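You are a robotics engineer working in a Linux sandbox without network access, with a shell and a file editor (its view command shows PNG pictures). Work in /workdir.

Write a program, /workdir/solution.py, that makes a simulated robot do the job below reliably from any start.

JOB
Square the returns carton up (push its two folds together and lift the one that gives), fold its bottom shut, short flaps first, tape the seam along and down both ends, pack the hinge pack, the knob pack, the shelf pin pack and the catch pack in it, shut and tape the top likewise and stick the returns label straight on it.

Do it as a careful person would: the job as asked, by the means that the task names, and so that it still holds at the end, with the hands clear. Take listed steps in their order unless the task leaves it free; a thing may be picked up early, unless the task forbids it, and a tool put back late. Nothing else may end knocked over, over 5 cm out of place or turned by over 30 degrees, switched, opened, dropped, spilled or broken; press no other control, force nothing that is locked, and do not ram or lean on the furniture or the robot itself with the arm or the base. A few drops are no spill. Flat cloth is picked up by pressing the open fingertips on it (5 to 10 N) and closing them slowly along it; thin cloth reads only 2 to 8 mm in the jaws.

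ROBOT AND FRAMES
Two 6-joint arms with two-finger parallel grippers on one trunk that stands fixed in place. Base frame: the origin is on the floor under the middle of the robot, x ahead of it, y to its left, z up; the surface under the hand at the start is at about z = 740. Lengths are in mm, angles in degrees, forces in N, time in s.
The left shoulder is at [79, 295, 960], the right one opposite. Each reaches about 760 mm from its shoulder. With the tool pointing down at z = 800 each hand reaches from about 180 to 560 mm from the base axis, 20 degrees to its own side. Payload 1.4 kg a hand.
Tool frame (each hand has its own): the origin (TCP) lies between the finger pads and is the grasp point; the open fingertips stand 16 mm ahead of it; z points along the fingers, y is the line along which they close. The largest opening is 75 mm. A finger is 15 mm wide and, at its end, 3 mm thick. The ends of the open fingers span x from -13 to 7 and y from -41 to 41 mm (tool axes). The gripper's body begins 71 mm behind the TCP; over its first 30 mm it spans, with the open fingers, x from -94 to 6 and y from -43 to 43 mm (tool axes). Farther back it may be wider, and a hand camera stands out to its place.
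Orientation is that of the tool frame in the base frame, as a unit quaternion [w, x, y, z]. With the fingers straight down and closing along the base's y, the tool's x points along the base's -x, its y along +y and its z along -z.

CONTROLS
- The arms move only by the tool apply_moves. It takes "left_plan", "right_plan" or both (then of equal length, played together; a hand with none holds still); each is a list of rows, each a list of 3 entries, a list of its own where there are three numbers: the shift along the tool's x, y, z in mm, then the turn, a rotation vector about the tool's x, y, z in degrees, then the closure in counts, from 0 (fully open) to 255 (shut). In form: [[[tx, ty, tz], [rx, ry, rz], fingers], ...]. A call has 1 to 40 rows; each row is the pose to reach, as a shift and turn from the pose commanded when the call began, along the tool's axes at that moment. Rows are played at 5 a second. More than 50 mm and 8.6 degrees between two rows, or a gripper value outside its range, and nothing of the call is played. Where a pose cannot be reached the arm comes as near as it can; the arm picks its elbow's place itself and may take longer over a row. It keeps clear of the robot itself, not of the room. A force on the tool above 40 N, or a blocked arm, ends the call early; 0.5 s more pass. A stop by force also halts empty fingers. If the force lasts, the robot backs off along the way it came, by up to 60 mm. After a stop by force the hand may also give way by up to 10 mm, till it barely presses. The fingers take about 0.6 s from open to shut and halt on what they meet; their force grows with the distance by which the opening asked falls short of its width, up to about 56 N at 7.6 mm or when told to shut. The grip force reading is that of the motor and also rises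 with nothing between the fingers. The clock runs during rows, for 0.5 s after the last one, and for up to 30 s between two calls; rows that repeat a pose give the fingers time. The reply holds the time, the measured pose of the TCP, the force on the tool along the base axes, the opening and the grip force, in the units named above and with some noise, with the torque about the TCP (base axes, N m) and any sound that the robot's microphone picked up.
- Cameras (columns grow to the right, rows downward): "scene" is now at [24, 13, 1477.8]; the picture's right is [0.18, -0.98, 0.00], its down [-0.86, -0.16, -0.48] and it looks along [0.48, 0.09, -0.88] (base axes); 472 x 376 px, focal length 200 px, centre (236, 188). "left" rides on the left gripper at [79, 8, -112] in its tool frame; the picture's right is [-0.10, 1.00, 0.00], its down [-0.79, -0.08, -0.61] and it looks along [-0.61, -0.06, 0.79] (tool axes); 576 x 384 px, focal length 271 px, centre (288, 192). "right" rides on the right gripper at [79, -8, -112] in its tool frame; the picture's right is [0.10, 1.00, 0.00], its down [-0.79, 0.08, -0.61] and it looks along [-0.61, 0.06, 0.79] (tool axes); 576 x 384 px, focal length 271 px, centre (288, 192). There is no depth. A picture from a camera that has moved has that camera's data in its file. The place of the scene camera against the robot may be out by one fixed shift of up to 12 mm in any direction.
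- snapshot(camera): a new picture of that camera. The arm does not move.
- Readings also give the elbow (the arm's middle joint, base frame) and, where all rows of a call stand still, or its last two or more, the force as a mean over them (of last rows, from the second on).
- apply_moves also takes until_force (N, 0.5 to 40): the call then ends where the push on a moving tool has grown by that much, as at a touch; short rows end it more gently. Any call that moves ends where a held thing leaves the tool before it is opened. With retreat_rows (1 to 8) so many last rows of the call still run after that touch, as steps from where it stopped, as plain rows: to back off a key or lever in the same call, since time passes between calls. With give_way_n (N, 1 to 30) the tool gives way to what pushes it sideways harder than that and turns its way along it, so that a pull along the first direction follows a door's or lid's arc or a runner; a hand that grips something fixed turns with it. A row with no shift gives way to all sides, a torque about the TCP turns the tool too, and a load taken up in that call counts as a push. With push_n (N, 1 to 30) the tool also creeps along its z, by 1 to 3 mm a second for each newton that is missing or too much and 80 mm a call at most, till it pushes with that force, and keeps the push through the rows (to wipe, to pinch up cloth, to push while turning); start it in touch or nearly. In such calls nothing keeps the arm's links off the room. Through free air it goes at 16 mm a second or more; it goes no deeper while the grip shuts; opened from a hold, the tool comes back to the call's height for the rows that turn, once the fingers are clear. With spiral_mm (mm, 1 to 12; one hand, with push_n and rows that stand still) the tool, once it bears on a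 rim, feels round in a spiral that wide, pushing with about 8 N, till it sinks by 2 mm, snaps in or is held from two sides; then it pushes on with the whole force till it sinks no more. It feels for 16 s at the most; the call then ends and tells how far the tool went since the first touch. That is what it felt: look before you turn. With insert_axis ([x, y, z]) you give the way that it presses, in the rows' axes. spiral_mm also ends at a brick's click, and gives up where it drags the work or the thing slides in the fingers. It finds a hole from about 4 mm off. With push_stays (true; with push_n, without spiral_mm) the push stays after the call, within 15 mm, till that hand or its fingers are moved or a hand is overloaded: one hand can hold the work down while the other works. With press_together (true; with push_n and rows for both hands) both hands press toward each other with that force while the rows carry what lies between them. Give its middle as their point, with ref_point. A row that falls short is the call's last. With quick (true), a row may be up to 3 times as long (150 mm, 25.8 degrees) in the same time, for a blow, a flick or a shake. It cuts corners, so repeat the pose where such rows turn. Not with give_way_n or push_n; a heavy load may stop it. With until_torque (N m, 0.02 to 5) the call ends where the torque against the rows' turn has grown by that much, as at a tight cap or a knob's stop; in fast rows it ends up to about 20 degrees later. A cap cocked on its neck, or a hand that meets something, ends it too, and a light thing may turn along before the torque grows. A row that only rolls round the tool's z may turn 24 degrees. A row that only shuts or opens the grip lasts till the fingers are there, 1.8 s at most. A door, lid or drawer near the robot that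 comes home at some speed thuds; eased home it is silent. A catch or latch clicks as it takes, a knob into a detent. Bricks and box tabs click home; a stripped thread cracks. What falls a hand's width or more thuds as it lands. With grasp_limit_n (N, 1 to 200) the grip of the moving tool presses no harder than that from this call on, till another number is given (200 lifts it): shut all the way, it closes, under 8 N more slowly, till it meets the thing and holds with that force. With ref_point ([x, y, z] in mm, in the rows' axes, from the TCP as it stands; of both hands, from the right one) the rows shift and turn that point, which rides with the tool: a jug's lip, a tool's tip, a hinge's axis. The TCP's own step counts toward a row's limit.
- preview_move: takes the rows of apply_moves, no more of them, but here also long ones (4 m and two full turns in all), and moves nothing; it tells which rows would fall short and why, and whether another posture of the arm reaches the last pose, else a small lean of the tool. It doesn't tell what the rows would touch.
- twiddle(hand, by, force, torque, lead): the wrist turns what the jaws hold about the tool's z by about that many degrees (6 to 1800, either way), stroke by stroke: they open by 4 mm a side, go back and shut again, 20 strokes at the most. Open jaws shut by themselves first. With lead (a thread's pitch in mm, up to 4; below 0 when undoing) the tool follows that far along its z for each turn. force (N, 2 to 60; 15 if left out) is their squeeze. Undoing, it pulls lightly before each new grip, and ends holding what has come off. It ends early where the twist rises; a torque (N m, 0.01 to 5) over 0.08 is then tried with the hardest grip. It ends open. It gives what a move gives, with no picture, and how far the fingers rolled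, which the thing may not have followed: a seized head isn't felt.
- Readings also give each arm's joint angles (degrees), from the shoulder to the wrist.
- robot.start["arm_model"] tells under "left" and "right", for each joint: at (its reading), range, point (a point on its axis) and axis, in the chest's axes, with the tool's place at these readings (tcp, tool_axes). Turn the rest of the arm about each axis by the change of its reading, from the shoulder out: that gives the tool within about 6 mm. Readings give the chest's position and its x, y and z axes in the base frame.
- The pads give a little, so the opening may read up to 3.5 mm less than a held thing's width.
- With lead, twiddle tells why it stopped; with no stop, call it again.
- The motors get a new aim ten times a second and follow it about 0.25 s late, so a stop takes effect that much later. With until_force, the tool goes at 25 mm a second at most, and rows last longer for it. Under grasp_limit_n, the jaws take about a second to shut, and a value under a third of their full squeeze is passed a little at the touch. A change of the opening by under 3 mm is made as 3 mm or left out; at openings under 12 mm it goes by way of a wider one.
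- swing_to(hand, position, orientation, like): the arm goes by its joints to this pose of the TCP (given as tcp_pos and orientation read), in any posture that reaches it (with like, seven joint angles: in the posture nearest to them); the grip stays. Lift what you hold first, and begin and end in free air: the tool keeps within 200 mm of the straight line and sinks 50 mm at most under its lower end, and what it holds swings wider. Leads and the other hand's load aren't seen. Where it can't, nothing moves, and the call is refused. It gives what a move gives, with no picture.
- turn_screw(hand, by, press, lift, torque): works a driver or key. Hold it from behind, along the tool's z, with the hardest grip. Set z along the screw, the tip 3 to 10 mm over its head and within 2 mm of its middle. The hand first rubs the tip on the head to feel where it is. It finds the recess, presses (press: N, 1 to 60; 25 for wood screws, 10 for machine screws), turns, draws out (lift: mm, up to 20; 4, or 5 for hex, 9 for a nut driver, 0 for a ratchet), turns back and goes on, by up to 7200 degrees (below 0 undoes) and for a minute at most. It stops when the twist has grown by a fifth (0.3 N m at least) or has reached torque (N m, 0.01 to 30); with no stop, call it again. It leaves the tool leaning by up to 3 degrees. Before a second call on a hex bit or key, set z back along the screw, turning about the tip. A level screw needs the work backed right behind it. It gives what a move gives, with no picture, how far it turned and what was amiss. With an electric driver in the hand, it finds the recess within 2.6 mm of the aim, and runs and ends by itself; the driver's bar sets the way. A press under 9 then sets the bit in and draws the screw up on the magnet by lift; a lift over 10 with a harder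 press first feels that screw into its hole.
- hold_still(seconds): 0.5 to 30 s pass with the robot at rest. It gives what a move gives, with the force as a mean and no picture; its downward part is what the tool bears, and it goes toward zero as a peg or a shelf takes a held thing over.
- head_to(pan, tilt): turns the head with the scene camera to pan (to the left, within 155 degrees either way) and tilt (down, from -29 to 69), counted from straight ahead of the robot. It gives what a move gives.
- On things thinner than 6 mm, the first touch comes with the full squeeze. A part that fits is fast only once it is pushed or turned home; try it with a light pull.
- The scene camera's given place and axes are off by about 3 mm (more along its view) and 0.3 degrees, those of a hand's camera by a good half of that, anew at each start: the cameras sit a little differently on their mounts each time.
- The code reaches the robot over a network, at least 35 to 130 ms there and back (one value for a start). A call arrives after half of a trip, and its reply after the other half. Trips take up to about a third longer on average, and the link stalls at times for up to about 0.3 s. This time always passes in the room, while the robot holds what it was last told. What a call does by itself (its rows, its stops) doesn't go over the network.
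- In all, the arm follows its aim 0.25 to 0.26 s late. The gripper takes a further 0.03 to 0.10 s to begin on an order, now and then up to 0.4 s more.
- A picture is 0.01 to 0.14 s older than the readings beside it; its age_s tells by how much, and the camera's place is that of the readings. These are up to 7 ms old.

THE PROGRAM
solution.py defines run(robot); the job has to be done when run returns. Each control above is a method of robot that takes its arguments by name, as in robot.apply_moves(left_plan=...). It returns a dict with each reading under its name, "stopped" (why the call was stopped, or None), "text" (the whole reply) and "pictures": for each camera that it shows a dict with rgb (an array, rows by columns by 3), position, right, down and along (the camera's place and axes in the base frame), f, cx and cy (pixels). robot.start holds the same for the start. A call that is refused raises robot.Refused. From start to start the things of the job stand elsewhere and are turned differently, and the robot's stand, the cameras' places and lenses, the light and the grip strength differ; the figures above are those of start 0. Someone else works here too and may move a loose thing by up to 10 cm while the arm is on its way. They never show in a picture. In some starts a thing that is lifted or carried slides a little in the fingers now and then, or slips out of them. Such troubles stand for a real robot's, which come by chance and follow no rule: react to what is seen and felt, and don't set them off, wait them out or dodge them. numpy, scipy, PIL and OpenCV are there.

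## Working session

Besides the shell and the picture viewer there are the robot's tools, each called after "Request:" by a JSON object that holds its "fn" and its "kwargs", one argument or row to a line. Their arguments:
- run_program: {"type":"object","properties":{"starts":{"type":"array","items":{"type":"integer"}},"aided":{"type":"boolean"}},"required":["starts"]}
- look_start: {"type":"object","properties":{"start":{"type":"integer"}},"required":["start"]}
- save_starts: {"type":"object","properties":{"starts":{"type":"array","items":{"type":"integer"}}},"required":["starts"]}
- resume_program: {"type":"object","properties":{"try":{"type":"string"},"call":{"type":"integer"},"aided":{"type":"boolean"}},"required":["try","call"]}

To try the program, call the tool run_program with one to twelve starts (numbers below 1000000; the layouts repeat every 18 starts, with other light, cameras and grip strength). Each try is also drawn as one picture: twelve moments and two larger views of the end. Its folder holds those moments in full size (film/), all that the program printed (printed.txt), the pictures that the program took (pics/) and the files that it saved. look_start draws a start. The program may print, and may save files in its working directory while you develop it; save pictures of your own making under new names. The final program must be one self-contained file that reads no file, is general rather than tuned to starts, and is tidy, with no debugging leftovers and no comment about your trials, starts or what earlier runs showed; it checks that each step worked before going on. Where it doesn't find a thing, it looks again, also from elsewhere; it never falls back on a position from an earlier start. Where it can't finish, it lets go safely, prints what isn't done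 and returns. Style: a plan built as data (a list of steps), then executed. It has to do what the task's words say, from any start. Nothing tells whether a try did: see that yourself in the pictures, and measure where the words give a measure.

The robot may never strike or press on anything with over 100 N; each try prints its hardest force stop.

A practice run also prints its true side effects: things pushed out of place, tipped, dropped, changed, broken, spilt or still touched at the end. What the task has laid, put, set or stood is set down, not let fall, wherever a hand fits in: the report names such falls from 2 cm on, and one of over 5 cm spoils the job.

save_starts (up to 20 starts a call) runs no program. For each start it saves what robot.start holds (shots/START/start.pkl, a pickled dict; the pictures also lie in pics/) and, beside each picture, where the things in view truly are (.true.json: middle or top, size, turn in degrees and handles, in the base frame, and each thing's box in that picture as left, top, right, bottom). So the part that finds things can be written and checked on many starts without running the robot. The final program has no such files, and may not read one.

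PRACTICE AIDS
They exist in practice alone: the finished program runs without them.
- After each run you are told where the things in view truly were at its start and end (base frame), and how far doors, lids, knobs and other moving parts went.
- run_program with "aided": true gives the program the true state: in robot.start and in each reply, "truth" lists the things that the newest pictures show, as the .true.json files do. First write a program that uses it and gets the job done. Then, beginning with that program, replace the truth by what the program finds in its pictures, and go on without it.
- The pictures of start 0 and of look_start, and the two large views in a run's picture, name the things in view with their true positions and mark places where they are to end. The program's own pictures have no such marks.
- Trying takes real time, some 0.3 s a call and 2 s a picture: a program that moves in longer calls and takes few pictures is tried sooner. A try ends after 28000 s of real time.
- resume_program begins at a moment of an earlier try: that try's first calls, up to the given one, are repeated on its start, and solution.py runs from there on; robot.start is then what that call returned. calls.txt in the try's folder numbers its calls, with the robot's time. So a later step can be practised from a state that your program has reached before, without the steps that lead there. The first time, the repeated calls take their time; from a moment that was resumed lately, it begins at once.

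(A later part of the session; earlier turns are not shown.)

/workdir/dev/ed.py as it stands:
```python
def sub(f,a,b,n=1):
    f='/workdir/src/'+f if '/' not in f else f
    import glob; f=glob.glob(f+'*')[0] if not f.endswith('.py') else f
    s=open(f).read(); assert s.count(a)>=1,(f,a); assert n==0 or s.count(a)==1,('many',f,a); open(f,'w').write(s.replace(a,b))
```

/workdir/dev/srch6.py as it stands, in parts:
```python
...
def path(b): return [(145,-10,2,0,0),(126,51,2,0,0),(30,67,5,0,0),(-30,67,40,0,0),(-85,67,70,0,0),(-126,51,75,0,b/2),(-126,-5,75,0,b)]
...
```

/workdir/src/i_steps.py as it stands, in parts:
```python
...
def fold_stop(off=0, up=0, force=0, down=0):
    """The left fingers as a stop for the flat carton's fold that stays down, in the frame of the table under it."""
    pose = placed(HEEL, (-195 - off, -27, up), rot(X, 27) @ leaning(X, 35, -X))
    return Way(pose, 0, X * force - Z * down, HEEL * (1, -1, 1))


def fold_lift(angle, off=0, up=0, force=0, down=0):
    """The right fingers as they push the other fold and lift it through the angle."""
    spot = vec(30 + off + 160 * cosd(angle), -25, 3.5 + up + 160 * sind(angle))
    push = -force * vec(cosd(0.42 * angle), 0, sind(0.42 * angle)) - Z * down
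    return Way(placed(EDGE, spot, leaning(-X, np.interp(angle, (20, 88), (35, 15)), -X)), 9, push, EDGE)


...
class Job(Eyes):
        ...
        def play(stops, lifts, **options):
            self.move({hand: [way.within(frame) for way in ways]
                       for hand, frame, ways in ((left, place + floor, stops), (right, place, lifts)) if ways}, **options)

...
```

```bash
cd /workdir; sed -n 620,1016p src/i_steps.py
```

```text
        """The cost for the right hand of taking the pack from each of the places, in each of its two grips."""
        grips = self.pack_grips(pack, places[:, None])
        stage = grasp(Pose(grips.p.reshape(-1, 3), grips[:].R.reshape(-1, 3, 3)), 0, self.blocks(pack), pack)
        return stage.poses, rate(self.right, [stage])

    def elbow_room(self, pack, places):
        """The cost of each place for leaving the fingers little room round the pack."""
        return self.crowding(carried(places, pack.at(Pose()).balls() + (0, 0, 0, 22)), pack) + self.overhang(places.p - 30 * X)

    def draw_out(self, pack):
        """Draws a pack that is hard to get at into the open."""
        ahead, side = grid(range(-80, 81, 10), range(-80, 81, 10))
        shifts = np.outer(ahead, X) + np.outer(side, Y)
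        cost = self.elbow_room(pack, pack.pose + shifts) + np.maximum(0, 280 - pack.pose.p[0] - ahead) ** 2 / 30
        cost += self.crowding(carried(pack.pose + shifts / 2, pack.at(Pose()).balls() + (0, 0, 0, -8)), pack)
        self.drag(self.hands[int(pack.pose.p[1] < -100)], pack, pack.pose @ (Z * pack.size[2] / 2),
                  shifts[(cost + (norm(shifts) - 45) ** 2 / 100).argmin()], 9)

    def carry(self, pack, places, cost):
        """Sets the pack down at the best of the places."""
        end, along, lean = grid((0, 180), range(-18, 19, 9), range(-40, 41, 10))
        grips = Pose(along[:, None] * X + Z * (pack.size[2] / 2 - 3), rot(Z, end) @ DOWN @ rot(Y, -lean))
        for drags_left in (2, 1, 0):
            taking = grasp(pack.pose @ grips, lean ** 2 / 400 + along ** 2 / 100, self.blocks(pack), pack)
            effort = np.min([rate(hand, [taking]) for hand in self.hands], axis=0)
            if effort.min() < 12 and pack.misses < 2 or not drags_left:
                break
            self.draw_out(pack)
        cost = cost + self.elbow_room(pack, places)
        place, turn, grip = grid(np.argsort(cost)[:30], (0, 180), np.argsort(effort)[:40]).astype(int)
        stages = [grasp(poses @ grips[grip], (cost[place] + effort[grip]) / 2, self.blocks(pack), pack)
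                  for poses in (pack.pose, places[place] @ Pose(R=rot(Z, turn)))]
        hand, (start, end) = self.plan_grip(stages, f"move the {pack.name}")
        place = end @ start.inv() @ pack.pose
        self.aside(self.other(hand))
        self.pick(hand, pack, start)
        self.put(hand, place)
        self.look(pack)

    def bring(self, pack):
        """Has the pack set down where the right hand can take it."""
        x, y, yaw = grid(range(300, 461, 20), range(-80, 81, 20), range(-90, 90, 15))
        places = level(x, y, pack.pose.p[2], yaw)
        self.carry(pack, places, 4 * self.takes(pack, places)[1].reshape(-1, 2).min(axis=1) + (x - 380) ** 2 / 3000)

    def stow(self, name):
        hand, pack, carton = self.right, self.packs[name], self.carton
        if pack not in self.things:
            return
        if pack.misses > 1 or self.takes(pack, pack.pose[None])[1].min() > 15:
            self.bring(pack)
        self.aside(self.left)
        poses, cost = self.takes(pack, pack.pose[None])
        if max(self.pick(hand, pack, poses[cost.argmin()])) > 10:
            raise Failure(f"the {name} has slipped")
        upright = Pose((-8, 0, 175), rot(Z, 180) @ DOWN @ rot(Y, 8))
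        self.travel(hand, carton.pose @ upright)
        self.check_grip(hand)
        self.confirm(carton)
        x, y, _, _, tilt = SLOTS[name]
        _, width, height = pack.size
        low = height / 2 * cosd(tilt) + width / 2 * abs(sind(tilt))
        end = self.pack_grips(pack, Pose((x, y, low - 47), rot(X, tilt)))[0]
        slope = Z - Y * 0.7 * sind(tilt)
        path = [upright, upright.toward(end + slope * 100, 0.55), end + slope * 60, end + Z * 20, end]
        self.release(hand, [carton.pose @ pose for pose in path])
        pack.pose = carton.pose @ Pose((x, y + 0.25 * tilt, height / 2 - 47))
        if not self.glance(pack) and not self.sees_inside(pack) and self.lies_outside(pack):
            raise Failure(f"the {name} is not in the carton")
        self.things.remove(pack)

    # ------------------------------------------------------------ folding flaps

    def flap_path(self, hand, kind, side, angles, back, contact, beside=None):
        """Waypoints for the shut fingers as they fold a flap of the upper end through the angles."""
        carton, stages, forces = self.carton, [], []
        beyond = Block(carton.pose @ Pose((-hand.arm.side * (205, 250)[kind], 0, 300)), (400, 900, 400))
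        for k, angle in enumerate(angles):
            twin = carton.at(carton.pose)
            twin.fold(kind, max(angle, carton.angles[1, kind, side]))
            poses, cost, force = contact(twin.flap(1, kind, side, angle), angle)
            others = beside and self.other(hand).outline(beside[k].pose, 0)
            stages.append(Stage(poses, cost, self.blocks(carton) + twin.blocks() + [beyond] * (not beside), 0, others,
                                shifts=[Z * 35] * (angle == back)))
            forces.append(force * (k > 1))
        return [Way(pose, 0, force, TIP) for pose, force in zip(self.plan(hand, stages, "fold the flaps"), forces)]

    def stroke(self, kind, angles, back, contact, rest, least):
        """Both hands push a pair of flaps through the angles, come back to one of them, and lift off."""
        if self.carton.folded(kind) >= least:
            return
        side = (-1, 1)[kind]
        first = self.flap_path(self.left, kind, side, angles, back, contact)
        paths = {self.left: first, self.right: self.flap_path(self.right, kind, -side, angles, back, contact, first)}
        self.both_to({hand: path[0].pose for hand, path in paths.items()})
        change, = self.confirm(self.carton, Pose())
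        paths = {hand: [way.within(change) for way in path] for hand, path in paths.items()}
        for k in range(1, len(angles)):
            self.move({hand: path[k:k + 1] for hand, path in paths.items()}, step=10, rest=1)
            self.watch(angles[k])
        k = angles.index(back)
        self.move({hand: [Way(way.pose, at=TIP) for way in path[:k - 1:-1]] + [path[k].pose + Z * 35]
                   for hand, path in paths.items()}, step=10, rest=1)
        self.carton.fold(kind, rest)
        self.look_at_flaps()
        if self.carton.folded(kind) < least:
            raise Failure("a flap has not stayed folded")

    def tip_short(self):
        self.stroke(Carton.SHORT, (-20, 0, 22, 44, 66), 22, wedge, 30, 16)

    def fold_short(self, over):
        self.stroke(Carton.SHORT, (12, 33, 55, 80, 100, 118, over), 80, press, rest_angle(over), 60)

    def straddle(self, hand, kind, spots, twin, others=None):
        """The pose in which the open fingertips hold a pair of flaps down, best at the first of the spots."""
        carton = self.carton
        index, lean, slew, flip = grid(range(len(spots)), range(-70, 71, 5), (-10, -5, 0, 5, 10), (1, -1))
        R = rot(Z, slew + 90 * kind - 90) @ rot(Y, lean) @ axes(-Z, flip[:, None] * Y)
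        top = np.column_stack([np.array(spots)[index.astype(int)], np.full(len(index), (51, 55)[kind])])
        poses = carton.pose @ touching(top, Z, R)
        blocks = self.blocks(carton) + twin.blocks(*[(1, k, side) for k in {0, kind} for side in (1, -1)])
        stage = Stage(poses, index + slew ** 2 / 20 + lean ** 2 / 400, blocks, 75, others, shifts=[Z * (45, 70)[kind]])
        return self.plan(hand, [stage], "hold the flaps down")[0]

    def plan_swing(self, side, angles, hands=None, others=None):
        """A hand and its poses that pinch a long flap and turn it through the angles and back to its rest."""
        carton, key = self.carton, (1, Carton.LONG, side)
        out, along, slew, face = grid((48, 58), (-84, -60, -30, 0, 30, 60, 84), range(-110, 111, 10), (1, -1))
        grips = placed(TIP, out[:, None] * X + along[:, None] * Y, rot(Z, slew) @ axes(-X, face[:, None] * Z))
        open_end = np.minimum((Carton.FLAP - out) / np.maximum(cosd(slew), 0.01),
                              (108 - along * np.sign(slew)) / np.maximum(np.abs(sind(slew)), 0.01))
        cost = (open_end - 24) ** 2 / 200 + bite(grips, Carton.LONG) / len(angles)
        blocks, stages = self.blocks(carton) + carton.blocks(key), []
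        for k, angle in enumerate([*angles, rest_angle(angles[-1])]):
            poses, loose = carton.flap(*key, angle) @ grips, k in (0, len(angles))
            stages.append(Stage(poses, cost, blocks, (4, 36)[loose], others if k < 3 else None,
                                shifts=[-50 * poses.R[..., 2]] * loose))
        return self.plan_grip(stages, "fold a long flap", hands)

    def fold_long(self, side):
        """Pinches a long flap and folds it in. For the first, the other hand holds the short flaps down."""
        carton, holder, key = self.carton, self.right, (1, Carton.LONG, side)
        angles = (carton.angles[key], 22, 45, 60, 74)
        if angles[0] >= 20:
            return
        if side == 1:
            twin = carton.at(carton.pose)
            twin.angles[key] = 45
            hold = self.straddle(holder, Carton.SHORT, [(0, y) for y in (-10, 0, -20, 10, -30, 20)], twin)
            hand, poses = self.plan_swing(side, angles, [self.left], holder.outline(hold, 75))
            self.aside(hand)
            self.travel(holder, hold + Z * 45, 75)
            hold, *poses = self.confirm(carton, hold, *poses)
            self.go(holder, hold - Z * 10, step=10, rest=2)
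            self.watch("held")
        else:
            hand, poses = self.plan_swing(side, angles)
            self.aside(self.other(hand))
        self.travel(hand, poses[0] @ Pose(-50 * Z), 40)
        if side != 1:
            poses = self.confirm(carton, *poses)
        self.go(hand, poses[0], step=12, rest=2)
        self.go(hand, Way(gap=0), rest=4)
        self.watch("pinched")
        self.go(hand, *poses[1:3], step=8, turn=5, rest=2)
        self.watch(45)
        if side == 1:
            self.go(holder, hold + Z * 35, step=15)
            self.aside(holder)
        self.go(hand, *poses[3:5], step=8, turn=5, rest=2)
        self.watch(74)
        self.go(hand, poses[3], poses[5], step=10, rest=1)
        self.go(hand, Way(gap=36), rest=3)
        self.go(hand, poses[5] @ Pose(-50 * Z), step=15, rest=1)
        carton.angles[key] = rest_angle(angles[-1])
        carton.fold(Carton.SHORT, 85)
        self.look_at_flaps()
        if carton.angles[key] < 20:
            raise Failure("a long flap has not stayed folded")

    def crease_long(self):
        self.stroke(Carton.LONG, (8, 32, 52, 72, 91), 52, press, 47, 40)

    # ------------------------------------------------------------ taping

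    def gun_at(self, s, z, tilt):
        """The right hand's pose for a station. Lying low, the gun may go a little askew to spare the wrist."""
        skew = np.arange(-14, 15) * (tilt > 45)
        poses = self.carton.pose @ at_roller(s, z, tilt, skew) @ self.right.grip
        return poses[(strain(self.right.arm.inverse(poses)[1], FAR) + skew ** 2 / 10).argmin()]

    def taping_grip(self):
        """The grip on the gun that keeps the joints farthest from their stops."""
        grips = gun_grip(1, np.arange(-6, 9))
        poses = [self.gun.pose, self.gun.pose + Z * 60] + [self.carton.pose @ at_roller(*station) for station in EXTREMES]
        return grips[np.min([self.right.arm.inverse(pose @ grips)[1] for pose in poses], axis=0).argmax()]

    def rolling(self, s, z, tilt, along, up):
        """The right hand's waypoint for a station at which the roller pushes so hard along the seam and upward."""
        return Way(self.gun_at(s, z, tilt), 0, self.carton.pose.R @ vec(along, 0, up), self.right.grip.inv() @ Gun.ROLLER)

    def roll(self, *stations):
        """Runs the roller through the stations, and sees that it gets to each."""
        hand, bias = self.right, np.zeros(3)
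        for way in itertools.starmap(self.rolling, stations):
            free = np.eye(3) - np.outer(way.push, way.push) / (way.push @ way.push + 1e-9)
            for limit in (40, 22, 16):
                self.go(hand, way.within(Pose(free @ bias)), step=9, turn=4, rest=1)
                lag = free @ (way.pose @ way.at - hand.pose() @ way.at)
                self.watch("roll")
                if norm(lag) > limit:
                    raise Failure("the tape gun is stuck")
                bias = free @ bias + 0.7 * lag * min(1, 15 / (norm(lag) + 1e-9))
                if norm(lag) < 8:
                    break

    def pins(self, hand, spots, others):
        """Poses in which the shut fingers bear down on one of the spots on the shut carton, best first, and their costs."""
        R = ATTITUDES[slant(ATTITUDES, Z) < 52]
        index, spot = grid(range(len(R)), range(len(spots))).astype(int)
        top = np.column_stack([spots, np.full(len(spots), 55)])
        stage = Stage(self.carton.pose @ touching(top[spot], Z, R[index]), slant(R[index], Z) ** 2 / 600,
                      self.blocks(), 0, others, shifts=[Z * 25])
        for _ in ever_closer([stage]):
            cost = rate(hand, [stage], keep=5000)
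            if cost.min() < 1e3:
                best = np.argsort(cost)[:min(400, (cost < 1e3).sum())]
                return stage.poses[best], cost[best]
        raise NoRoom(f"the {hand.name} hand has no room to hold the carton")

    def pin_beside(self, stations):
        """The waypoint in which the left hand holds the carton while the roller runs through the stations."""
        left, right, ways = self.left, self.right, [self.right.aim, *itertools.starmap(self.rolling, stations)]
        poses, cost = self.pins(left, grid((-85, -55, -20, 30), (-64, 0, 64)).T, np.vstack([right.outline(way.pose) for way in ways]))
        pins = [Way(pose, 0, -16 * Z, TIP) for pose in poses]
        gaps = clearance(np.array([left.reckoned(pin) for pin in pins]), [], np.vstack([right.reckoned(way) for way in ways]))
        return pins[(cost + np.maximum(0, 22 - gaps) ** 2 / 2).argmin()]

    def roll_down(self):
        """Presses the tape down the left end: firmly if the left hand has room to hold the carton, else lightly."""
        left = self.left
        stations = [(-126, 36, 85, 7, 0), (-126, 20, 78, 7, 0), (-126, 4, 70, 7, 0), (-126, 4, 70, 3, 0)]
        try:
            pin = self.pin_beside(stations)
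            self.travel(left, pin.pose + Z * 25, 0)
            self.go(left, pin.pose, pin, step=8, rest=1)
            while stations:
                self.roll(stations[0])
                stations.pop(0)
            self.go(left, pin.pose, pin.pose + Z * 25, step=12)
        except (NoRoom, Crossed):
            self.relax(left)
            self.withdraw(left)
        self.aside(left)
        self.roll(*[(*station[:3], 4, 0) for station in stations[:-1]])

    def cut_off(self):
        """Tips the blade into the tape, and lays the gun down."""
        hand, carton = self.right, self.carton
        self.go(hand, self.gun_at(-140, 6, 55), self.gun_at(-175, 22, 40), step=15, turn=6)
        carton.fold(Carton.SHORT, 90), carton.fold(Carton.LONG, 90)
        carton.taped = True
        self.go(hand, self.gun_at(-175, 100, 30), step=15, turn=6, rest=1)
        self.put(hand, self.gun.rest)

    def tape(self):
        """Rolls one strip up the right end, along the seam and down the left end, while the left hand holds the carton."""
        left, right, carton, gun = self.left, self.right, self.carton, self.gun
        if carton.taped:
            return
        self.aside(left)
        grip = self.taping_grip()
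        if max(self.pick(right, gun, gun.pose @ grip)) > 8:
            raise Failure("the tape gun has slipped")
        twin = carton.at(carton.pose)
        twin.fold(Carton.LONG, 90)
        hold = self.straddle(left, Carton.LONG, [(x, 0) for x in (-70, -60, -80, -50)], twin, right.outline(self.gun_at(30, 67, 3)))
        self.travel(left, hold + Z * 70, 75)
        hold, = self.confirm(carton, hold)
        self.go(left, hold + Z * 40, Way(hold + Z * 15, push=-8 * Z, at=TIP), Way(hold, push=-18 * Z, at=TIP),
                step=8, rest=2)
        carton.guesses = [carton.at(carton.pose)]
        carton.fold(Carton.LONG, 90)
        self.travel(right, self.gun_at(165, 14, 3))
        self.glance(carton)
        self.check_grip(right)
        if (np.array(right.grip.distance(grip)) > (15, 8)).any():
            raise Failure("the tape gun has slipped")
        self.roll((140, 14, 3, 0, 0), (126, 14, 3, -7, 0), (126, 37, 3, -7, 0), (128, 70, 3, -1, 0), (100, 70, 3, 0, 0),
                  (92, 66, 3, 0, -8), (40, 66, 3, 0, -9))
        self.go(left, Way(hold), hold + Z * 50, step=12)
        self.aside(left)
        self.check_grip(right, 7)
        self.roll((-10, 64, 30, 0, -9), (-50, 63, 60, 0, -8), (-80, 63, 84, 0, -8), (-104, 63, 85, 0, -8),
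                  (-110, 66, 85, 0, -1), (-140, 66, 85, 0, 0), (-140, 36, 85, 0, 0))
        self.check_grip(right, 7)
        self.roll_down()
        self.cut_off()

    def inspect_tape(self):
        carton = self.carton
        self.aside()
        carton.taped = False
        with contextlib.suppress(Moved):
            self.look(carton)
        carton.fold(Carton.SHORT, 90), carton.fold(Carton.LONG, 90)
        bare = self.bare_of_tape()
        if bare:
            raise Failure("there is no tape on the " + " and the ".join(bare))
        carton.taped = True

    # ------------------------------------------------------------ the label

    def label_place(self):
        """Where the label belongs: on the near half of the top."""
        return self.carton.pose @ Pose((0, -39, 55), rot(Z, -90)) @ Pose(-Label.mark)

    def label_holds(self, grip):
        """The left hand's poses as it lays the label, far end first, and backs off."""
        stations = ((40, 25, 0, 30), (40, 25, 0, 8), (40, 25, 0, 0), (25, 27, 0, 0), (12, 30, 0, 0), (4, 30, 0, 0),
                    (4, 30, 26, 4), (4, 30, 60, 45))
        return [self.label_place() @ Pose((0, 100 - 100 * cosd(chord) - back, 100 * sind(chord) + up), rot(X, -tilt)) @ grip
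                for chord, tilt, back, up in stations]

    def label_at(self, pose):
        """Whether the scene camera sees the label lying so."""
        label = Label("label", pose)
        found, shown = likeness(self.picture("scene"), label.looks()[0].balls(8)[:, :3], label.colour)
        return found.sum() > 0.4 * shown.sum() > 0

    def take_label(self):
        hand, offered = self.left, Feeder.LABEL.pose @ Pose(-Label.mark)
        if hand.thing or self.label_at(self.label_place()):
            return
        if not self.label_at(self.feeder.pose @ offered):
            self.look(self.feeder)
        tilt, slew, face = grid((15, 20, 25, 30), range(-60, 61, 10), (1, -1))
        grips, back = placed(TIP, (0, 0, 0), rot(Z, slew) @ axes(Y, face[:, None] * Z)), -self.feeder.pose.R[:, 1]
        start = self.feeder.pose @ offered @ Pose(R=rot(X, -tilt)) @ grips
        stages = [Stage(start, tilt / 10 + slew ** 2 / 200, self.blocks(self.feeder), 30, shifts=[back * 40, Z * 80])]
        stages += [Stage(poses, 0, self.blocks(self.carton)) for poses in self.label_holds(grips)]
        _, (start, laying, *_) = self.plan_grip(stages, "take the label", [hand])
        self.travel(hand, start + back * 40, 30)
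        start, = self.confirm(self.feeder, start)
        self.go(hand, start, step=8, rest=2)
        grip, now = self.label_holds(Pose())[0].inv() @ laying, hand.pose()
        miss = self.feeder.pose.R.T @ (now @ TIP - start @ TIP) * (1, 1, 0)
        grip = grip.turned(Z, rotvec(now.R @ start.R.T)[2], grip @ TIP) + miss
        self.go(hand, Way(gap=0), rest=4)
        self.go(hand, start + Z * 10 + back * 5, start + Z * 35 + back * 20, start + Z * 80 + back * 30, step=7, rest=1)
        hand.hold(Label("label", Pose()), grip)
        self.travel(hand, self.label_holds(grip)[0], without=[self.carton])
        if self.label_at(self.feeder.pose @ offered):
            hand.let_go()
            raise Failure("the label has stayed on the feeder")

    def stick_label(self):
        """Lays the label down, holds it with the right fingertips while the left ones slip out, and presses it on."""
        left, right, carton = self.left, self.right, self.carton
        if not left.thing:
            return
        holds, miss = self.label_holds(left.grip), np.zeros(3)
        self.travel(left, holds[0], without=[carton])
        holds = self.confirm(carton, *holds)
        for pose in holds[1:2] + holds[1:6]:
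            self.go(left, pose - miss, step=5, rest=2)
            self.watch(f"miss {left.pose().p - pose.p}")
            miss += 0.7 * (left.pose() @ TIP - pose @ TIP) * (1, 1, 0)
        left.let_go()
        pin = self.pins(right, [(12, -39)], left.outline())[0][0]
        self.travel(right, pin + Z * 25, 0)
        self.go(right, pin, Way(pin, push=-14 * Z, at=TIP), step=8, rest=1)
        self.go(left, Way(gap=12), rest=3)
        self.go(left, holds[6] - miss, step=4, rest=2)
        self.go(left, holds[7], step=10)
        self.aside(left)
        self.go(right, Way(pin), pin + Z * 14, step=10)
        for along in (26, -12, -50):
            spot = pin + carton.pose.R[:, 0] * along
            self.go(right, spot + Z * 14, spot, Way(spot, push=-12 * Z, at=TIP), step=8, rest=2)
            self.go(right, Way(spot), spot + Z * 14, step=10)
        self.go(right, spot + Z * 40)

    def inspect_label(self):
        self.aside()
        self.look(self.carton)
        label = Label("label", self.label_place())
        label.turn = 30
        found, share = hunt(label, [self.picture("scene")], [], label.pose @ label.mark, 40)
        place = self.label_place().inv() @ found.pose
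        self.watch(f"label {share:.2f} {place @ label.mark - label.mark} {place.yaw:.1f}")
        if share < label.sure or abs(place.yaw) > 10:
            raise Failure("the label is not seen to lie straight on the carton")

    def watch(self, tag):
        pass
```

```bash
cd /workdir; cat src/j_run.py src/c_rig.py
```

```text
from i_steps import *


# ---------------------------------------------------------------- the plan and its execution

# Each step: what it does, and its actions. An action skips what is done already and checks its own result.
PLAN = [
    ("find the things", [("survey",)]),
    ("lay the tape gun ready", [("park_gun",)]),
    ("square the carton up", [("make_room",), ("slide",), ("realign",), ("square",)]),
    ("stand it bottom up", [("realign",), ("square",), ("stand_up",)]),
    ("fold the bottom shut", [("shift", 134), ("tip_short",), ("fold_short", 142),
                              ("fold_long", 1), ("fold_long", -1), ("crease_long",)]),
    ("tape the bottom", [("park_gun",), ("shift", 134), ("tape",), ("inspect_tape",)]),
    ("turn the carton over", [("turn_over",)]),
    *[(f"pack the {name}", [("stow", name)]) for name in SLOTS],
    ("fold the top shut", [("shift", 55), ("tip_short",), ("fold_short", 134),
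                           ("fold_long", 1), ("fold_long", -1), ("crease_long",)]),
    ("tape the top", [("park_gun",), ("shift", 55), ("tape",), ("inspect_tape",)]),
    ("stick the label on", [("take_label",), ("stick_label",), ("inspect_label",)]),
    ("put the tape gun back", [("return_gun",)]),
]
ATTEMPTS = 10


class Worker(Job):
    """Carries out steps, and starts a step afresh when something has gone wrong in it."""

    def free_hands(self):
        """Notes what has been dropped, takes the hands off the work, and sets down what they still hold."""
        for hand in self.hands:
            if not hand.thing:
                hand.let_go()
            elif abs(hand.gap + 2 - hand.thing.width) > 8:
                self.lost.append(hand.thing)
                hand.let_go()
        laden = [hand for hand in self.hands if hand.thing in self.things]
        empty = [hand for hand in self.hands if hand not in laden]
        for action, hands in ((self.relax, self.hands), (self.withdraw, empty), (self.aside, empty), (self.withdraw, laden)):
            for hand in hands:
                with contextlib.suppress(Failure):
                    action(hand)
        for hand in laden:
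            self.aside(self.other(hand))
            self.put(hand, hand.thing.rest)
        self.aside()

    def recover(self):
        self.free_hands()
        if self.carton in self.things:
            self.look(self.carton)
            if self.carton.stands and self.carton.folded(Carton.LONG) < 40:
                self.look_at_flaps()
            elif not self.carton.stands and self.carton.lean < 80 and max(self.carton.angles.values()) < 60:
                self.look_at_lean()
        while self.lost:
            thing = self.lost[-1]
            if isinstance(thing, Pack) and self.carton.stands and norm(thing.pose.p - self.carton.pose.p) < 260:
                if self.sees_inside(thing) or not self.lies_outside(thing):
                    self.things.remove(thing)
            elif thing in self.things:
                self.seek(thing)
            self.lost.pop()

    def act(self, action, *details):
        getattr(self, action)(*details)
        self.carton.guesses = []

    def carry_out(self, words, actions):
        for self.attempt in range(ATTEMPTS):
            try:
                if self.attempt:
                    self.recover()
                for action in actions:
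                    self.act(*action)
                return True
            except (Failure, self.robot.Refused) as trouble:
                print(f"{words}: {trouble}")
        return False

    def work(self, plan):
        """Returns the steps that are not done."""
        left = list(plan)
        while left and self.carry_out(*left[0]):
            left.pop(0)
        self.carry_out("take the hands away", [("free_hands" if left else "aside",)])
        return left


def run(robot):
    left = Worker(robot).work(PLAN)
    print("Not done: " + "; ".join(words for words, _ in left) if left else "The job is done.")
from b_arm import *


# ---------------------------------------------------------------- moving the hands

class Way:
    """A waypoint: tool pose, finger gap, and a force to exert at a point of the tool."""

    def __init__(self, pose=None, gap=None, push=(0, 0, 0), at=(0, 0, 0)):
        self.pose, self.gap = pose, gap
        self.push, self.at = np.array(push, float), np.array(at, float)

    def within(self, frame):
        return Way(frame @ self.pose, self.gap, frame.R @ self.push, self.at)


class Hand:
    """One arm's readings and command, and what it holds. arm is the true one, nominal is what the readings assume."""
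    adrift = False

    def __init__(self, name, reading):
        self.name = name
        self.arm, self.nominal = Arm(name), Arm(name)
        self.arm.base = self.nominal.base.turned(Y, -0.9, vec(0, 0, 960)) - 1.2 * Z
        self.offset = np.zeros(6)
        self.let_go()
        self.update(reading)
        self.sent = self.nominal.forward(self.q)
        self.aim = Way(self.sent, self.gap)
        self.aim.pose = self.pose()

    def hold(self, thing, grip):
        """Notes that the thing rides with the tool, whose pose in the thing's frame is grip."""
        self.thing, self.grip, self.held = thing, grip, thing.at(grip.inv()).balls()
        self.weight, self.weight_at = thing.weight, grip.inv() @ thing.balance

    def let_go(self):
        self.thing, self.held, self.weight, self.weight_at = None, np.zeros((0, 4)), 0.0, np.zeros(3)

    def update(self, reading):
        self.q = np.delete(np.array(reading[self.name + "_joint angles"], float), 2)
        self.gap = reading[self.name + "_finger_gap"]
        self.squeeze = reading[self.name + "_finger_force"]
        self.force = np.array(reading[self.name + "_contact_force"], float)

    def load(self, q, way):
        """The joint torques that it takes to carry the held thing and to push as the waypoint says."""
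        return self.arm.torques(q, way.pose @ (way.at, self.weight_at), (way.push, Z * self.weight)).sum(axis=0)

    def posture(self):
        """The links' true angles."""
        q = self.q + self.offset
        return q + self.arm.sag(q) - Arm.FLEX * self.load(q, self.aim)

    def pose(self):
        return self.arm.forward(self.posture())

    def tool(self, gap=None, touching=False):
        """Balls round the tool and its load. For work by touch, the fingertips may come closer."""
        balls = self.arm.tool_outline(self.gap if gap is None else gap)
        if touching:
            balls[:, 3] -= np.maximum(0, 16 - 0.3 * (TIP[2] - balls[:, 2]))
        return np.vstack([balls, self.held])

    def outline(self, pose=None, gap=None):
        q = self.posture() if pose is None else self.arm.inverse(pose)[0]
        return self.arm.outline(q, self.tool(gap))

    def command(self, way):
        """The pose that the motors have to aim at for the waypoint, with the push and the load's sag."""
        q = self.arm.inverse(way.pose)[0]
        aim = q - self.offset - self.arm.sag(q) + (Arm.GIVE + Arm.FLEX) * self.load(q, way)
        return self.nominal.forward(np.clip(aim, Arm.LOW + 0.5, Arm.HIGH - 0.5))

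    def reckoned(self, way):
        """Balls round the arm as it is commanded, which is what the robot keeps clear of the other arm."""
        return self.nominal.outline(self.nominal.inverse(self.command(way))[0], self.arm.tool_outline(self.gap))


class Rig:
    """Moves the hands through true poses, allowing for joint offsets and soft joints."""

    def __init__(self, robot):
        self.robot = robot
        self.reading = robot.start
        self.left, self.right = self.hands = [Hand(name, robot.start) for name in HANDS]
        self.lenses = {camera: np.zeros(6) for camera in HANDS + ("scene",)}
        self.tints = {camera: np.zeros(3) for camera in self.lenses}

    def take(self, reading):
        self.reading = reading
        for hand in self.hands:
            hand.update(reading)
            if hand.thing:
                hand.thing.pose = hand.pose() @ hand.grip.inv()
        return reading

    def other(self, hand):
        return self.right if hand is self.left else self.left

    def go(self, hand, *ways, **options):
        self.move({hand: ways}, **options)

    def move(self, paths, step=30.0, turn=7.0, rest=0, **options):
        """Plays one list of waypoints for each hand given, all equally long."""
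        last = {hand: hand.aim for hand in paths}
        rows = {hand: [] for hand in paths}
        for stage in zip(*paths.values()):
            goal, count = {}, 1
            for hand, way in zip(paths, stage):
                a, way = last[hand], way if isinstance(way, Way) else Way(way)
                at = way.at if way.at.any() or not a.push.any() else a.at
                goal[hand] = b = Way(a.pose if way.pose is None else way.pose,
                                     a.gap if way.gap is None else way.gap, way.push, at)
                shift, angle = a.pose.distance(b.pose)
                shift = max(shift, norm(a.pose @ at - b.pose @ at)) + 2.5 * norm(b.push - a.push)
                count = max(count, math.ceil(shift / step - 1e-6), math.ceil(angle / turn - 1e-6))
            for hand in paths:
                a, b = last[hand], goal[hand]
                rows[hand] += [Way(a.pose.toward(b.pose, part, b.at), b.gap, a.push + (b.push - a.push) * part, b.at)
                               for part in np.arange(1, count + 1) / count]
            last = goal
        self.play({hand: ways + ways[-1:] * rest for hand, ways in rows.items()}, options)

    def play(self, rows, options, patience=12):
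        queue, before = [], {hand: hand.sent for hand in rows}
        for ways in zip(*rows.values()):
            poses = {hand: hand.command(way) for hand, way in zip(rows, ways)}
            sizes = [before[hand].distance(poses[hand]) for hand in rows]
            count = max(1, max(math.ceil(max(shift / 48, angle / 8.3)) for shift, angle in sizes))
            queue += [{hand: (before[hand].toward(poses[hand], k / count), way) for hand, way in zip(rows, ways)}
                      for k in range(1, count + 1)]
            before = poses
        while queue:
            count = 1
            while count < min(40, len(queue)) and all(
                    hand.sent.distance(queue[count][hand][0])[1] < 160 for hand in rows):
                count += 1
            part, queue = queue[:count], queue[count:]
            plans = {}
            for hand in rows:
                steps = [(hand.sent.inv() @ row[hand][0], row[hand][1].gap) for row in part]
                plans[hand.name + "_plan"] = [[pose.p.tolist(), rotvec(pose.R).tolist(), 255 * max(0, 1 - gap / 75)]
                                              for pose, gap in steps]
            self.take(self.robot.apply_moves(**plans, **options))
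            why = self.reading["stopped"] or "".join(re.findall(".*out of reach.*", self.reading["text"]))
            if why:
                count = int((re.findall(r"row (\d+)", why) or [count])[0])
                self.halted(part[:count], why)
                if not (patience and self.harmless(why)):
                    raise (Crossed if "other arm" in why else Failure)("a move was cut short: " + why)
                rest = {hand: [row[hand][1] for row in part[count:] + queue] for hand in rows}
                return self.play(rest, options, patience - 1)
            for hand in rows:
                hand.sent, hand.aim = part[-1][hand]

    def harmless(self, why):
        """Whether a row has only fallen a little short, or a thing that is said to be lost is still in the jaws."""
        if "left the tool" in why:
            return all(hand.gap > 1.5 and hand.squeeze > 10 for hand in self.hands if f"{hand.name} hand" in why)
        short = re.search(r"short by ([\d.]+) mm and ([\d.]+)", why)
        return not self.reading["stopped"] and short and max(map(float, short.groups())) <= 8

    def halted(self, rows, why):
        """After a stop the command is the measured pose, or what it takes to hold the tool as far as it got."""
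        for hand in rows[0]:
            now = hand.nominal.forward(hand.q)
            path = [(hand.sent, hand.aim)] + [row[hand] for row in rows]
            tries = [(a[0].toward(b[0], part), a[1], b[1], part)
                     for a, b in list(zip(path, path[1:]))[-6:] for part in np.linspace(0, 1, 11)]
            sent, a, b, part = min(tries, key=lambda t: np.dot(t[0].distance(now), (1, 2)))
            hand.sent, hand.aim = sent, Way(a.pose.toward(b.pose, part), b.gap, b.push, b.at)
            hand.adrift = True
        for hand in self.hands:
            if "now the measured" in why:
                hand.sent, hand.aim, hand.adrift = hand.nominal.forward(hand.q), Way(hand.pose(), hand.aim.gap), True
            elif f"{hand.name} hand out of reach" in why:
                hand.aim.pose = hand.pose()
                hand.sent = hand.command(hand.aim)

    def anchor(self, hand):
        """Gives the hand's command anew, as a place, since a halt leaves it known only roughly."""
        with contextlib.suppress(self.robot.Refused):
            self.take(self.robot.swing_to(hand=hand.name, position=hand.sent.p.tolist(),
                                          orientation=np.roll(Rotation.from_matrix(hand.sent.R).as_quat(), 1).tolist(),
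                                          like=list(self.reading[hand.name + "_joint angles"])))
            hand.adrift = False
```

```bash
cd /workdir; cp -r src bak/src136; python3 - <<'E'
import sys; sys.path.insert(0,'dev')
from ed import sub
sub('i', """                play([fold_stop(0, 0, 0.8 * force, 6 if angle < 10 else 3)],
""", """                play([fold_stop(0, 0, 0.8 * force, 6 if angle < 10 else 3) if flat else fold_stop(0, 0, 0.3 * force, 9)],
""")
E
./mk 133_start68 104 2 3; cat solution.py
```

```text
import sys; sys.path.insert(0,'/workdir/dev')
from dg import *
def run(robot):
    g=D(robot); L,R=g.hands; g.watching=False; g.cheat=False
    g.resume('133_start68',104); L,R=g.hands
    
    steps(g,2,3)
    
    away(g)
```

Request:
{"fn": "resume_program", "kwargs": {
  "try": "133_start68",
  "call": 104,
  "aided": true
}}

```text
start 68: the program ran to its end; ended at 373 s after 58 calls; force stops 0; side effects: none; picture: runs/137_start68/film.png
truly, at the start (base frame, mm): returns carton middle [373.0, -15.0, 742.0], turned -86.0 degrees; hinge pack middle [339.0, 206.0, 760.0], turned -103.0 degrees; returns carton inside top [326.0, -18.0, 823.0], turned -86.0 degrees; knob pack middle [315.0, 393.0, 759.0], turned 15.0 degrees; shelf pin pack middle [447.0, 179.0, 755.0], turned -89.0 degrees; catch pack middle [496.0, 285.0, 757.0], turned -33.0 degrees; returns label middle [565.0, 155.0, 815.0], turned -82.0 degrees; returns carton front bottom flap middle [279.0, -21.0, 742.0], turned to 0.0 degrees (shut 90.0, open 0.0); returns carton left bottom flap middle [281.0, 9.0, 748.0], turned to 0.0 degrees (shut 90.0, open 0.0); returns carton left wall middle [371.0, 15.0, 748.0], turned to 2.0 degrees (shut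 90.0, open 0.0); returns carton back bottom flap middle [290.0, -181.0, 751.0], turned to 0.0 degrees (shut 90.0, open 0.0); returns carton back wall middle [384.0, -175.0, 751.0], turned to 178.0 degrees (shut 90.0, open 0.0); returns carton left top flap middle [461.0, 21.0, 748.0], turned to 0.0 degrees (shut 90.0, open 0.0); returns carton front top flap middle [467.0, -9.0, 742.0], turned to 0.0 degrees (shut 90.0, open 0.0); returns carton back top flap middle [477.0, -168.0, 751.0], turned to 0.0 degrees (shut 90.0, open 0.0); label feeder middle [591.0, 159.0, 777.0], turned -82.0 degrees
truly, at the end (base frame, mm): shelf pin pack middle [452.0, 181.0, 755.0], turned -85.0 degrees; catch pack middle [496.0, 285.0, 757.0], turned -33.0 degrees; returns label middle [565.0, 155.0, 815.0], turned -82.0 degrees
truly, parts that move: returns carton front bottom flap turns from 90 (shut) to 0 (open) degrees: 0 at the start, 0 to 3.8 on the way, 1.3 at the end; returns carton left bottom flap turns from 90 (shut) to 0 (open) degrees: 0 at the start, 0 to 2.5 on the way, 1.4 at the end; returns carton left wall turns from 90 (shut) to 0 (open) degrees: 2 at the start, 2 to 99.5 on the way, 86.5 at the end; returns carton back bottom flap turns from 90 (shut) to 0 (open) degrees: 0 at the start, -0.2 to 0.1 on the way, -0.2 at the end; returns carton back wall turns from 90 (shut) to 0 (open) degrees: 178 at the start, 45 to 178 on the way, 93.5 at the end; returns carton left top flap turns from 90 (shut) to 0 (open) degrees: 0 at the start, 0 to 1.4 on the way, 1.4 at the end; returns carton front top flap turns from 90 (shut) to 0 (open) degrees: 0 at the start, 0 to 1.1 on the way, 1.1 at the end; returns carton back top flap turns from 90 (shut) to 0 (open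) degrees: 0 at the start, -0.7 to 0 on the way, -0.7 at the end
```

```bash
cd /workdir; ./lg 1 200 | tail -30; cat runs/137_start68/printed.txt | cut -c1-200 | tail -30
```

```text
/workdir/runs/137_start68
STEP 2 square the carton up 104
   look 105 s 0.76 carton 377 -150 784 y-99 [57 0 0 0 0] moved 1 0
== slide at call 105, clock 226, real 2, cpu 2
   look 110 slr 0.77 carton 374 -149 788 y-99 [54 0 0 0 0] ERR -1 -1 -3|-1 0 -0 [-1 0 0 -0 -1] moved 5 0
   ## floor -15.5 -5.3 -2.9 sole [ 27.1   0.7 -14.3] F -0 1 10 | 0 -0 1
   look 123 slr 0.71 carton 393 -45 794 y-104 [49 0 0 0 0] ERR -1 -3 -2|-1 0 -0 [-1 0 0 -0 -1] moved 50 5
square the carton up: the carton has not stayed square
   look 130 s 0.77 carton 396 -45 790 y-104 [50 0 0 0 0] moved 5 0
   ## floor leans 49:0.74 -7:0.31 10:0.36 28:0.41 47:0.71 49:0.74 49:0.73 F -0 1 -1 | 0 0 -1
   look 139 lrs 0.74 carton 393 -45 794 y-104 [49 0 0 0 0] moved 5 0
== recovered at call 139, clock 321, real 122, cpu 23
   look 140 s 0.77 carton 396 -45 790 y-104 [50 0 0 0 0] moved 4 0
== slide at call 140, clock 321, real 125, cpu 24
   look 145 slr 0.77 carton 393 -45 794 y-104 [49 0 0 0 0] ERR -1 -2 -2|-1 0 -0 [-1 0 0 -0 -1] moved 4 0
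   ## floor 0.2 -0.7 13.0 sole [ 11.5  -1.4 -16.7] F -4 1 19 | -0 0 1
   look 158 slr 0.76 carton 394 -10 823 y-113 [4 0 0 0 0] ERR -1 -2 -1|-1 0 0 [0 1 -1 0 0] moved 16 8
== square at call 158, clock 364, real 194, cpu 26
STEP 15 take the hands away 158
== aside at call 160, clock 370, real 200, cpu 26
END 160 370 done
```

```bash
cd /workdir; sed -n 1,30p runs/137_start68/calls.txt | cut -c1-160 | head -5; sed -n 108,126p runs/137_start68/calls.txt | cut -c1-260; ls runs/137_start68 runs/137_start68/film | head -60
```

```text
1 1.4 s head_to
2 4.6 s apply_moves
3 7.0 s apply_moves
4 7.1 s snapshot
5 12.1 s apply_moves
108 235.0 s snapshot
109 235.1 s snapshot
110 235.2 s snapshot
111 236.9 s apply_moves
112 239.7 s apply_moves
113 242.8 s apply_moves
114 245.4 s apply_moves
115 247.8 s apply_moves
116 250.4 s apply_moves
117 253.4 s apply_moves
118 256.2 s apply_moves
119 262.1 s apply_moves
120 268.5 s apply_moves
121 268.6 s snapshot
122 268.7 s snapshot
123 268.8 s snapshot
124 288.3 s apply_moves
125 289.5 s apply_moves
126 291.1 s apply_moves
runs/137_start68:
calls.txt
end.pkl
end.png
film
film.png
log.txt
look105.pk
look110.pk
look123.pk
look130.pk
look139.pk
look140.pk
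look145.pk
look158.pk
pics
printed.txt
solution.py
states.pk

runs/137_start68/film:
00_225s.png
01_226s.png
02_235s.png
03_248s.png
04_269s.png
05_288s.png
06_316s.png
07_321s.png
08_331s.png
09_351s.png
10_370s.png
11_373s.png
```

View /workdir/runs/137_start68/film.png

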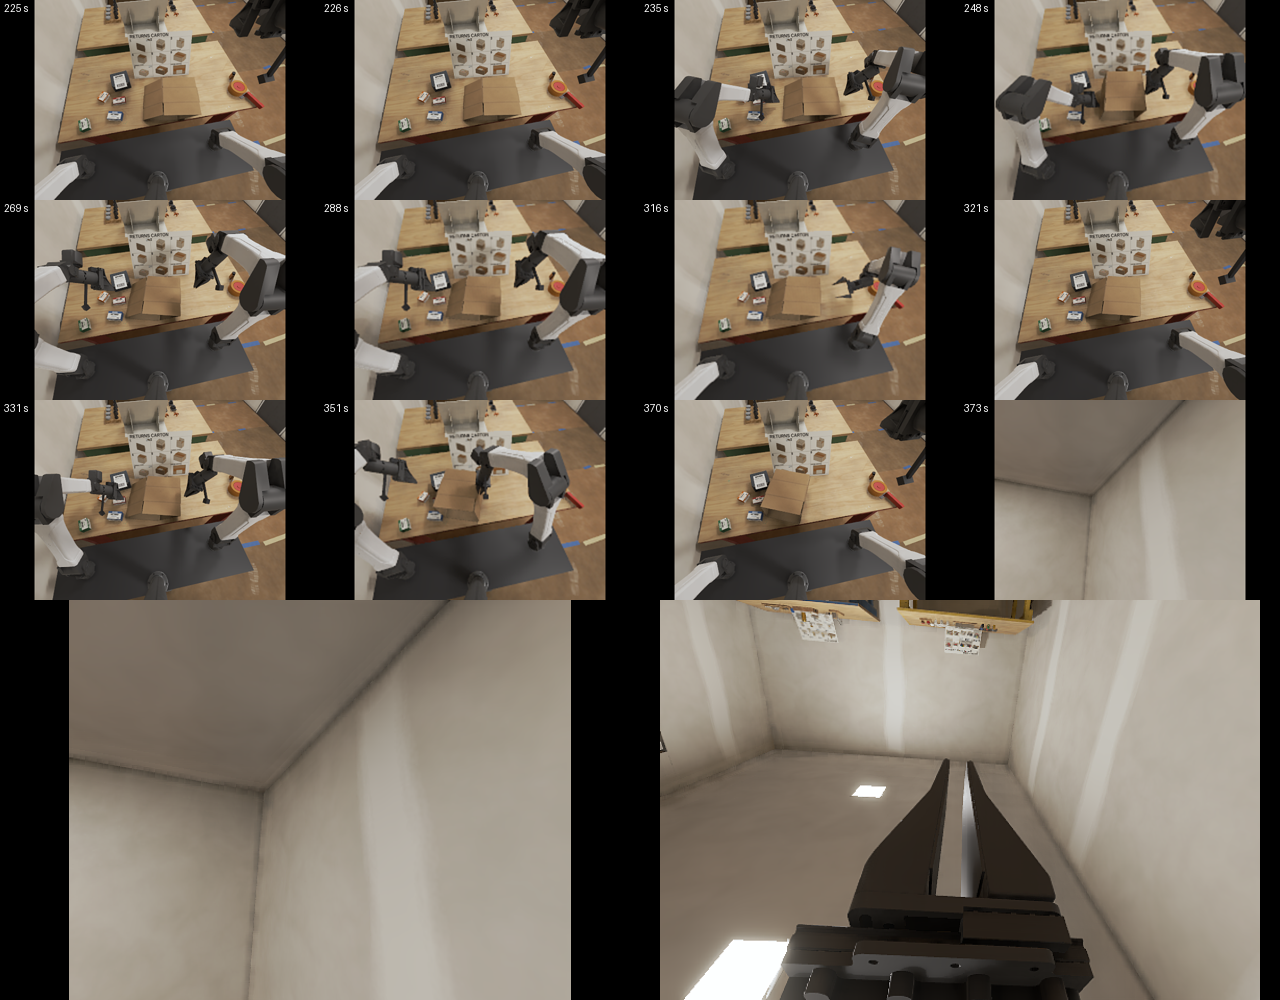

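```bash
cd /workdir; PRE='' W=True ./mk 133_start68 104 2 3; sed -n 1,80p dev/dg.py | cut -c1-200 | grep -n "def watch" -A14
```

```text
(no output)
```

View /workdir/runs/137_start68/film/03_248s.png

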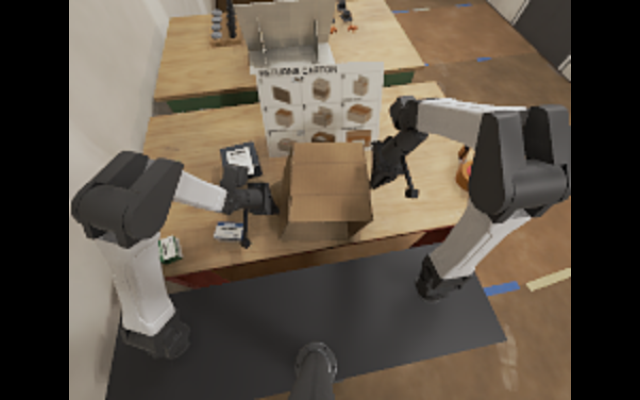

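```bash
cd /workdir; grep -n "def watch" -A22 dev/dg.py | cut -c1-220
```

```text
207:    def watch(s,tag):
208-        if DRY: return
209-        if not s.watching: return print('   ##',tag,'F',I(s.left.force),'|',I(s.right.force)) if str(tag).startswith(('floor','miss','label','follows')) else where(s,tag) if tag=='roll' and s.robot.start.get('truth')
210-        s.robot.snapshot(camera='scene'); c=s.true(s.carton)
211-        print('   ##',s.robot.n,tag,c and s.tell(c,None),c and 'z '+I(c.pose.R[:,2]*100),'F',I(s.left.force),'|',I(s.right.force))
212-    def pick(s,hand,thing,pose,*a):
213-        if DRY: s.robot.r.width[hand.name]=thing.width-2
214-        r=super().pick(hand,thing,pose,*a)
215-        if DRY: s.robot.r.width[hand.name]=0
216-        return r
217-if DRY: _last.ATTEMPTS=1
218-LOUD=int(os.environ.get('LOUD',30))
219-def away(g):
220-    if not DRY: g.snap('scene','end')
221-    g.robot.head_to(pan=150,tilt=-20)
222-def steps(g,a=0,b=99):
223-    plan=PLAN[a:b]
224-    if getattr(g,'tripping',0): plan[0]=(plan[0][0],[('trip',)]+plan[0][1])
225-    try: left=g.work(plan)
226-    except Exception: import traceback; print(traceback.format_exc()[-900:]); left=[('crash',0)]
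227-    print('END',g.robot.n,'%.0f'%g.reading['clock'],'NOT DONE '+left[0][0] if left else 'done')
228-def where(g,tag=''):
229-    g.robot.snapshot(camera='scene'); h=g.right; t=g.robot.fresh.get('red tape gun'); c=g.true(g.carton,g.robot.truth) or g.carton
```

Request:
{"fn": "resume_program", "kwargs": {
  "try": "133_start68",
  "call": 104,
  "aided": true
}}

```text
start 68: the program ran to its end; ended at 372 s after 69 calls; force stops 0; side effects: none; picture: runs/138_start68/film.png
truly, at the start (base frame, mm): returns carton middle [373.0, -15.0, 742.0], turned -86.0 degrees; hinge pack middle [339.0, 206.0, 760.0], turned -103.0 degrees; returns carton inside top [326.0, -18.0, 823.0], turned -86.0 degrees; knob pack middle [315.0, 393.0, 759.0], turned 15.0 degrees; shelf pin pack middle [447.0, 179.0, 755.0], turned -89.0 degrees; catch pack middle [496.0, 285.0, 757.0], turned -33.0 degrees; returns label middle [565.0, 155.0, 815.0], turned -82.0 degrees; returns carton front bottom flap middle [279.0, -21.0, 742.0], turned to 0.0 degrees (shut 90.0, open 0.0); returns carton left bottom flap middle [281.0, 9.0, 748.0], turned to 0.0 degrees (shut 90.0, open 0.0); returns carton left wall middle [371.0, 15.0, 748.0], turned to 2.0 degrees (shut 90.0, open 0.0); returns carton back bottom flap middle [290.0, -181.0, 751.0], turned to 0.0 degrees (shut 90.0, open 0.0); returns carton back wall middle [384.0, -175.0, 751.0], turned to 178.0 degrees (shut 90.0, open 0.0); returns carton left top flap middle [461.0, 21.0, 748.0], turned to 0.0 degrees (shut 90.0, open 0.0); returns carton front top flap middle [467.0, -9.0, 742.0], turned to 0.0 degrees (shut 90.0, open 0.0); returns carton back top flap middle [477.0, -168.0, 751.0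], turned to 0.0 degrees (shut 90.0, open 0.0); label feeder middle [591.0, 159.0, 777.0], turned -82.0 degrees
truly, at the end (base frame, mm): returns label middle [565.0, 155.0, 815.0], turned -82.0 degrees
truly, parts that move: returns carton front bottom flap turns from 90 (shut) to 0 (open) degrees: 0 at the start, 0 to 3.6 on the way, 1.2 at the end; returns carton left bottom flap turns from 90 (shut) to 0 (open) degrees: 0 at the start, 0 to 1.3 on the way, 1.3 at the end; returns carton left wall turns from 90 (shut) to 0 (open) degrees: 2 at the start, 2 to 135 on the way, 86.3 at the end; returns carton back bottom flap turns from 90 (shut) to 0 (open) degrees: 0 at the start, 0 to 0.1 on the way, 0.1 at the end; returns carton back wall turns from 90 (shut) to 0 (open) degrees: 178 at the start, 45 to 178 on the way, 93.7 at the end; returns carton left top flap turns from 90 (shut) to 0 (open) degrees: 0 at the start, 0 to 1.3 on the way, 1.3 at the end; returns carton front top flap turns from 90 (shut) to 0 (open) degrees: 0 at the start, 0 to 1.1 on the way, 1.1 at the end; returns carton back top flap turns from 90 (shut) to 0 (open) degrees: 0 at the start, 0 to 0 on the way, 0 at the end
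```

```bash
cd /workdir; ./lg 1 200 | tail -50
```

```text
/workdir/runs/138_start68
STEP 2 square the carton up 104
   look 105 s 0.76 carton 377 -150 784 y-99 [57 0 0 0 0] moved 1 0
== slide at call 105, clock 226, real 1, cpu 1
   look 110 slr 0.77 carton 374 -149 788 y-99 [54 0 0 0 0] ERR -0 -1 -3|-1 0 -0 [-1 0 0 -0 -1] moved 5 0
   ## 113 floor -15.5 -4.9 -2.7 sole [ 26.9   0.2 -14.7] carton 375 -148 791 y-99 [54 -0 -0 0 1] z -99 15 0 F 0 0 9 | -1 -0 1
   ## 115 40 carton 380 -121 799 y-100 [46 -0 -0 0 1] z -98 17 0 F -1 2 10 | 2 -2 -1
   ## 117 55 carton 384 -107 813 y-99 [34 -0 -0 0 1] z -99 16 0 F -1 3 10 | 1 -1 -1
   ## 119 70 carton 386 -89 821 y-99 [19 -0 -0 0 1] z -99 16 0 F -1 3 9 | 0 -1 -2
   ## 121 86 carton 391 -68 827 y-99 [4 -0 -0 0 1] z -99 15 0 F -1 2 9 | -4 -2 -2
   ## 125 136 carton 402 -41 796 y-106 [49 -0 -0 0 1] z -96 28 0 F 2 -0 -1 | -3 -2 -0
   look 129 slr 0.70 carton 401 -43 794 y-106 [49 0 0 0 0] ERR -1 -2 -2|-1 0 -0 [-0 0 0 -0 -1] moved 54 7
square the carton up: the carton has not stayed square
   look 136 s 0.77 carton 403 -43 791 y-106 [50 0 0 0 0] moved 4 0
   ## 146 floor leans 48:0.74 -6:0.31 22:0.32 35:0.47 47:0.70 48:0.74 49:0.72 None None F -0 -0 -2 | -1 -1 -2
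   look 146 lrs 0.74 carton 401 -43 794 y-107 [48 0 0 0 0] moved 4 0
== recovered at call 146, clock 321, real 118, cpu 23
   look 147 s 0.77 carton 403 -43 790 y-106 [50 0 0 0 0] moved 5 0
== slide at call 147, clock 321, real 119, cpu 24
   look 152 slr 0.77 carton 401 -43 794 y-107 [49 0 0 0 0] ERR -1 -2 -2|-1 0 -0 [-1 0 0 -0 -1] moved 5 0
   ## 155 floor 6.0 3.7 19.3 sole [  5.5  -1.2 -16.5] carton 402 -41 796 y-106 [49 -0 -0 0 1] z -96 28 0 F -2 -1 18 | -0 0 1
   ## 157 55 carton 405 -24 811 y-107 [34 -0 -0 0 1] z -96 29 0 F 2 -0 4 | -0 -1 -2
   ## 159 70 carton 410 -9 820 y-107 [19 -0 -0 0 1] z -96 29 0 F -0 -1 5 | -2 -2 0
   ## 161 86 carton 414 8 825 y-107 [2 -0 -0 0 1] z -96 29 0 F 0 0 5 | -4 -3 -0
   ## 165 136 carton 419 35 813 y-115 [-45 -1 0 0 4] z -90 42 -6 F -3 -0 -1 | -6 -9 16
   look 169 slr 0.76 carton 403 -17 823 y-114 [4 0 0 0 0] ERR -1 -2 -1|-1 0 0 [1 1 -1 -0 0] moved 17 8
== square at call 169, clock 362, real 187, cpu 25
STEP 15 take the hands away 169
== aside at call 171, clock 368, real 192, cpu 25
END 171 368 done
```

```bash
cd /workdir; python3 - <<'E'
import sys; sys.path.insert(0,'dev')
from ed import sub
sub('i', """        under = 0 if flat else -12
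""", """        under, over = (0, 0) if flat else (-12, 4)
""")
sub('i', """             [fold_lift(86, shift, 0, 4), fold_lift(95, shift, -1, 3, 1), fold_lift(105, shift, -2, 2, 4)], step=10, rest=1)
""", """             [fold_lift(86, shift, over, 4), fold_lift(95, shift, over - 1, 3, 1), fold_lift(105, shift, -2, 2, 4)], step=10, rest=1)
""")
E
W=True ./mk 133_start68 104 2 3
```

```text
(no output)
```

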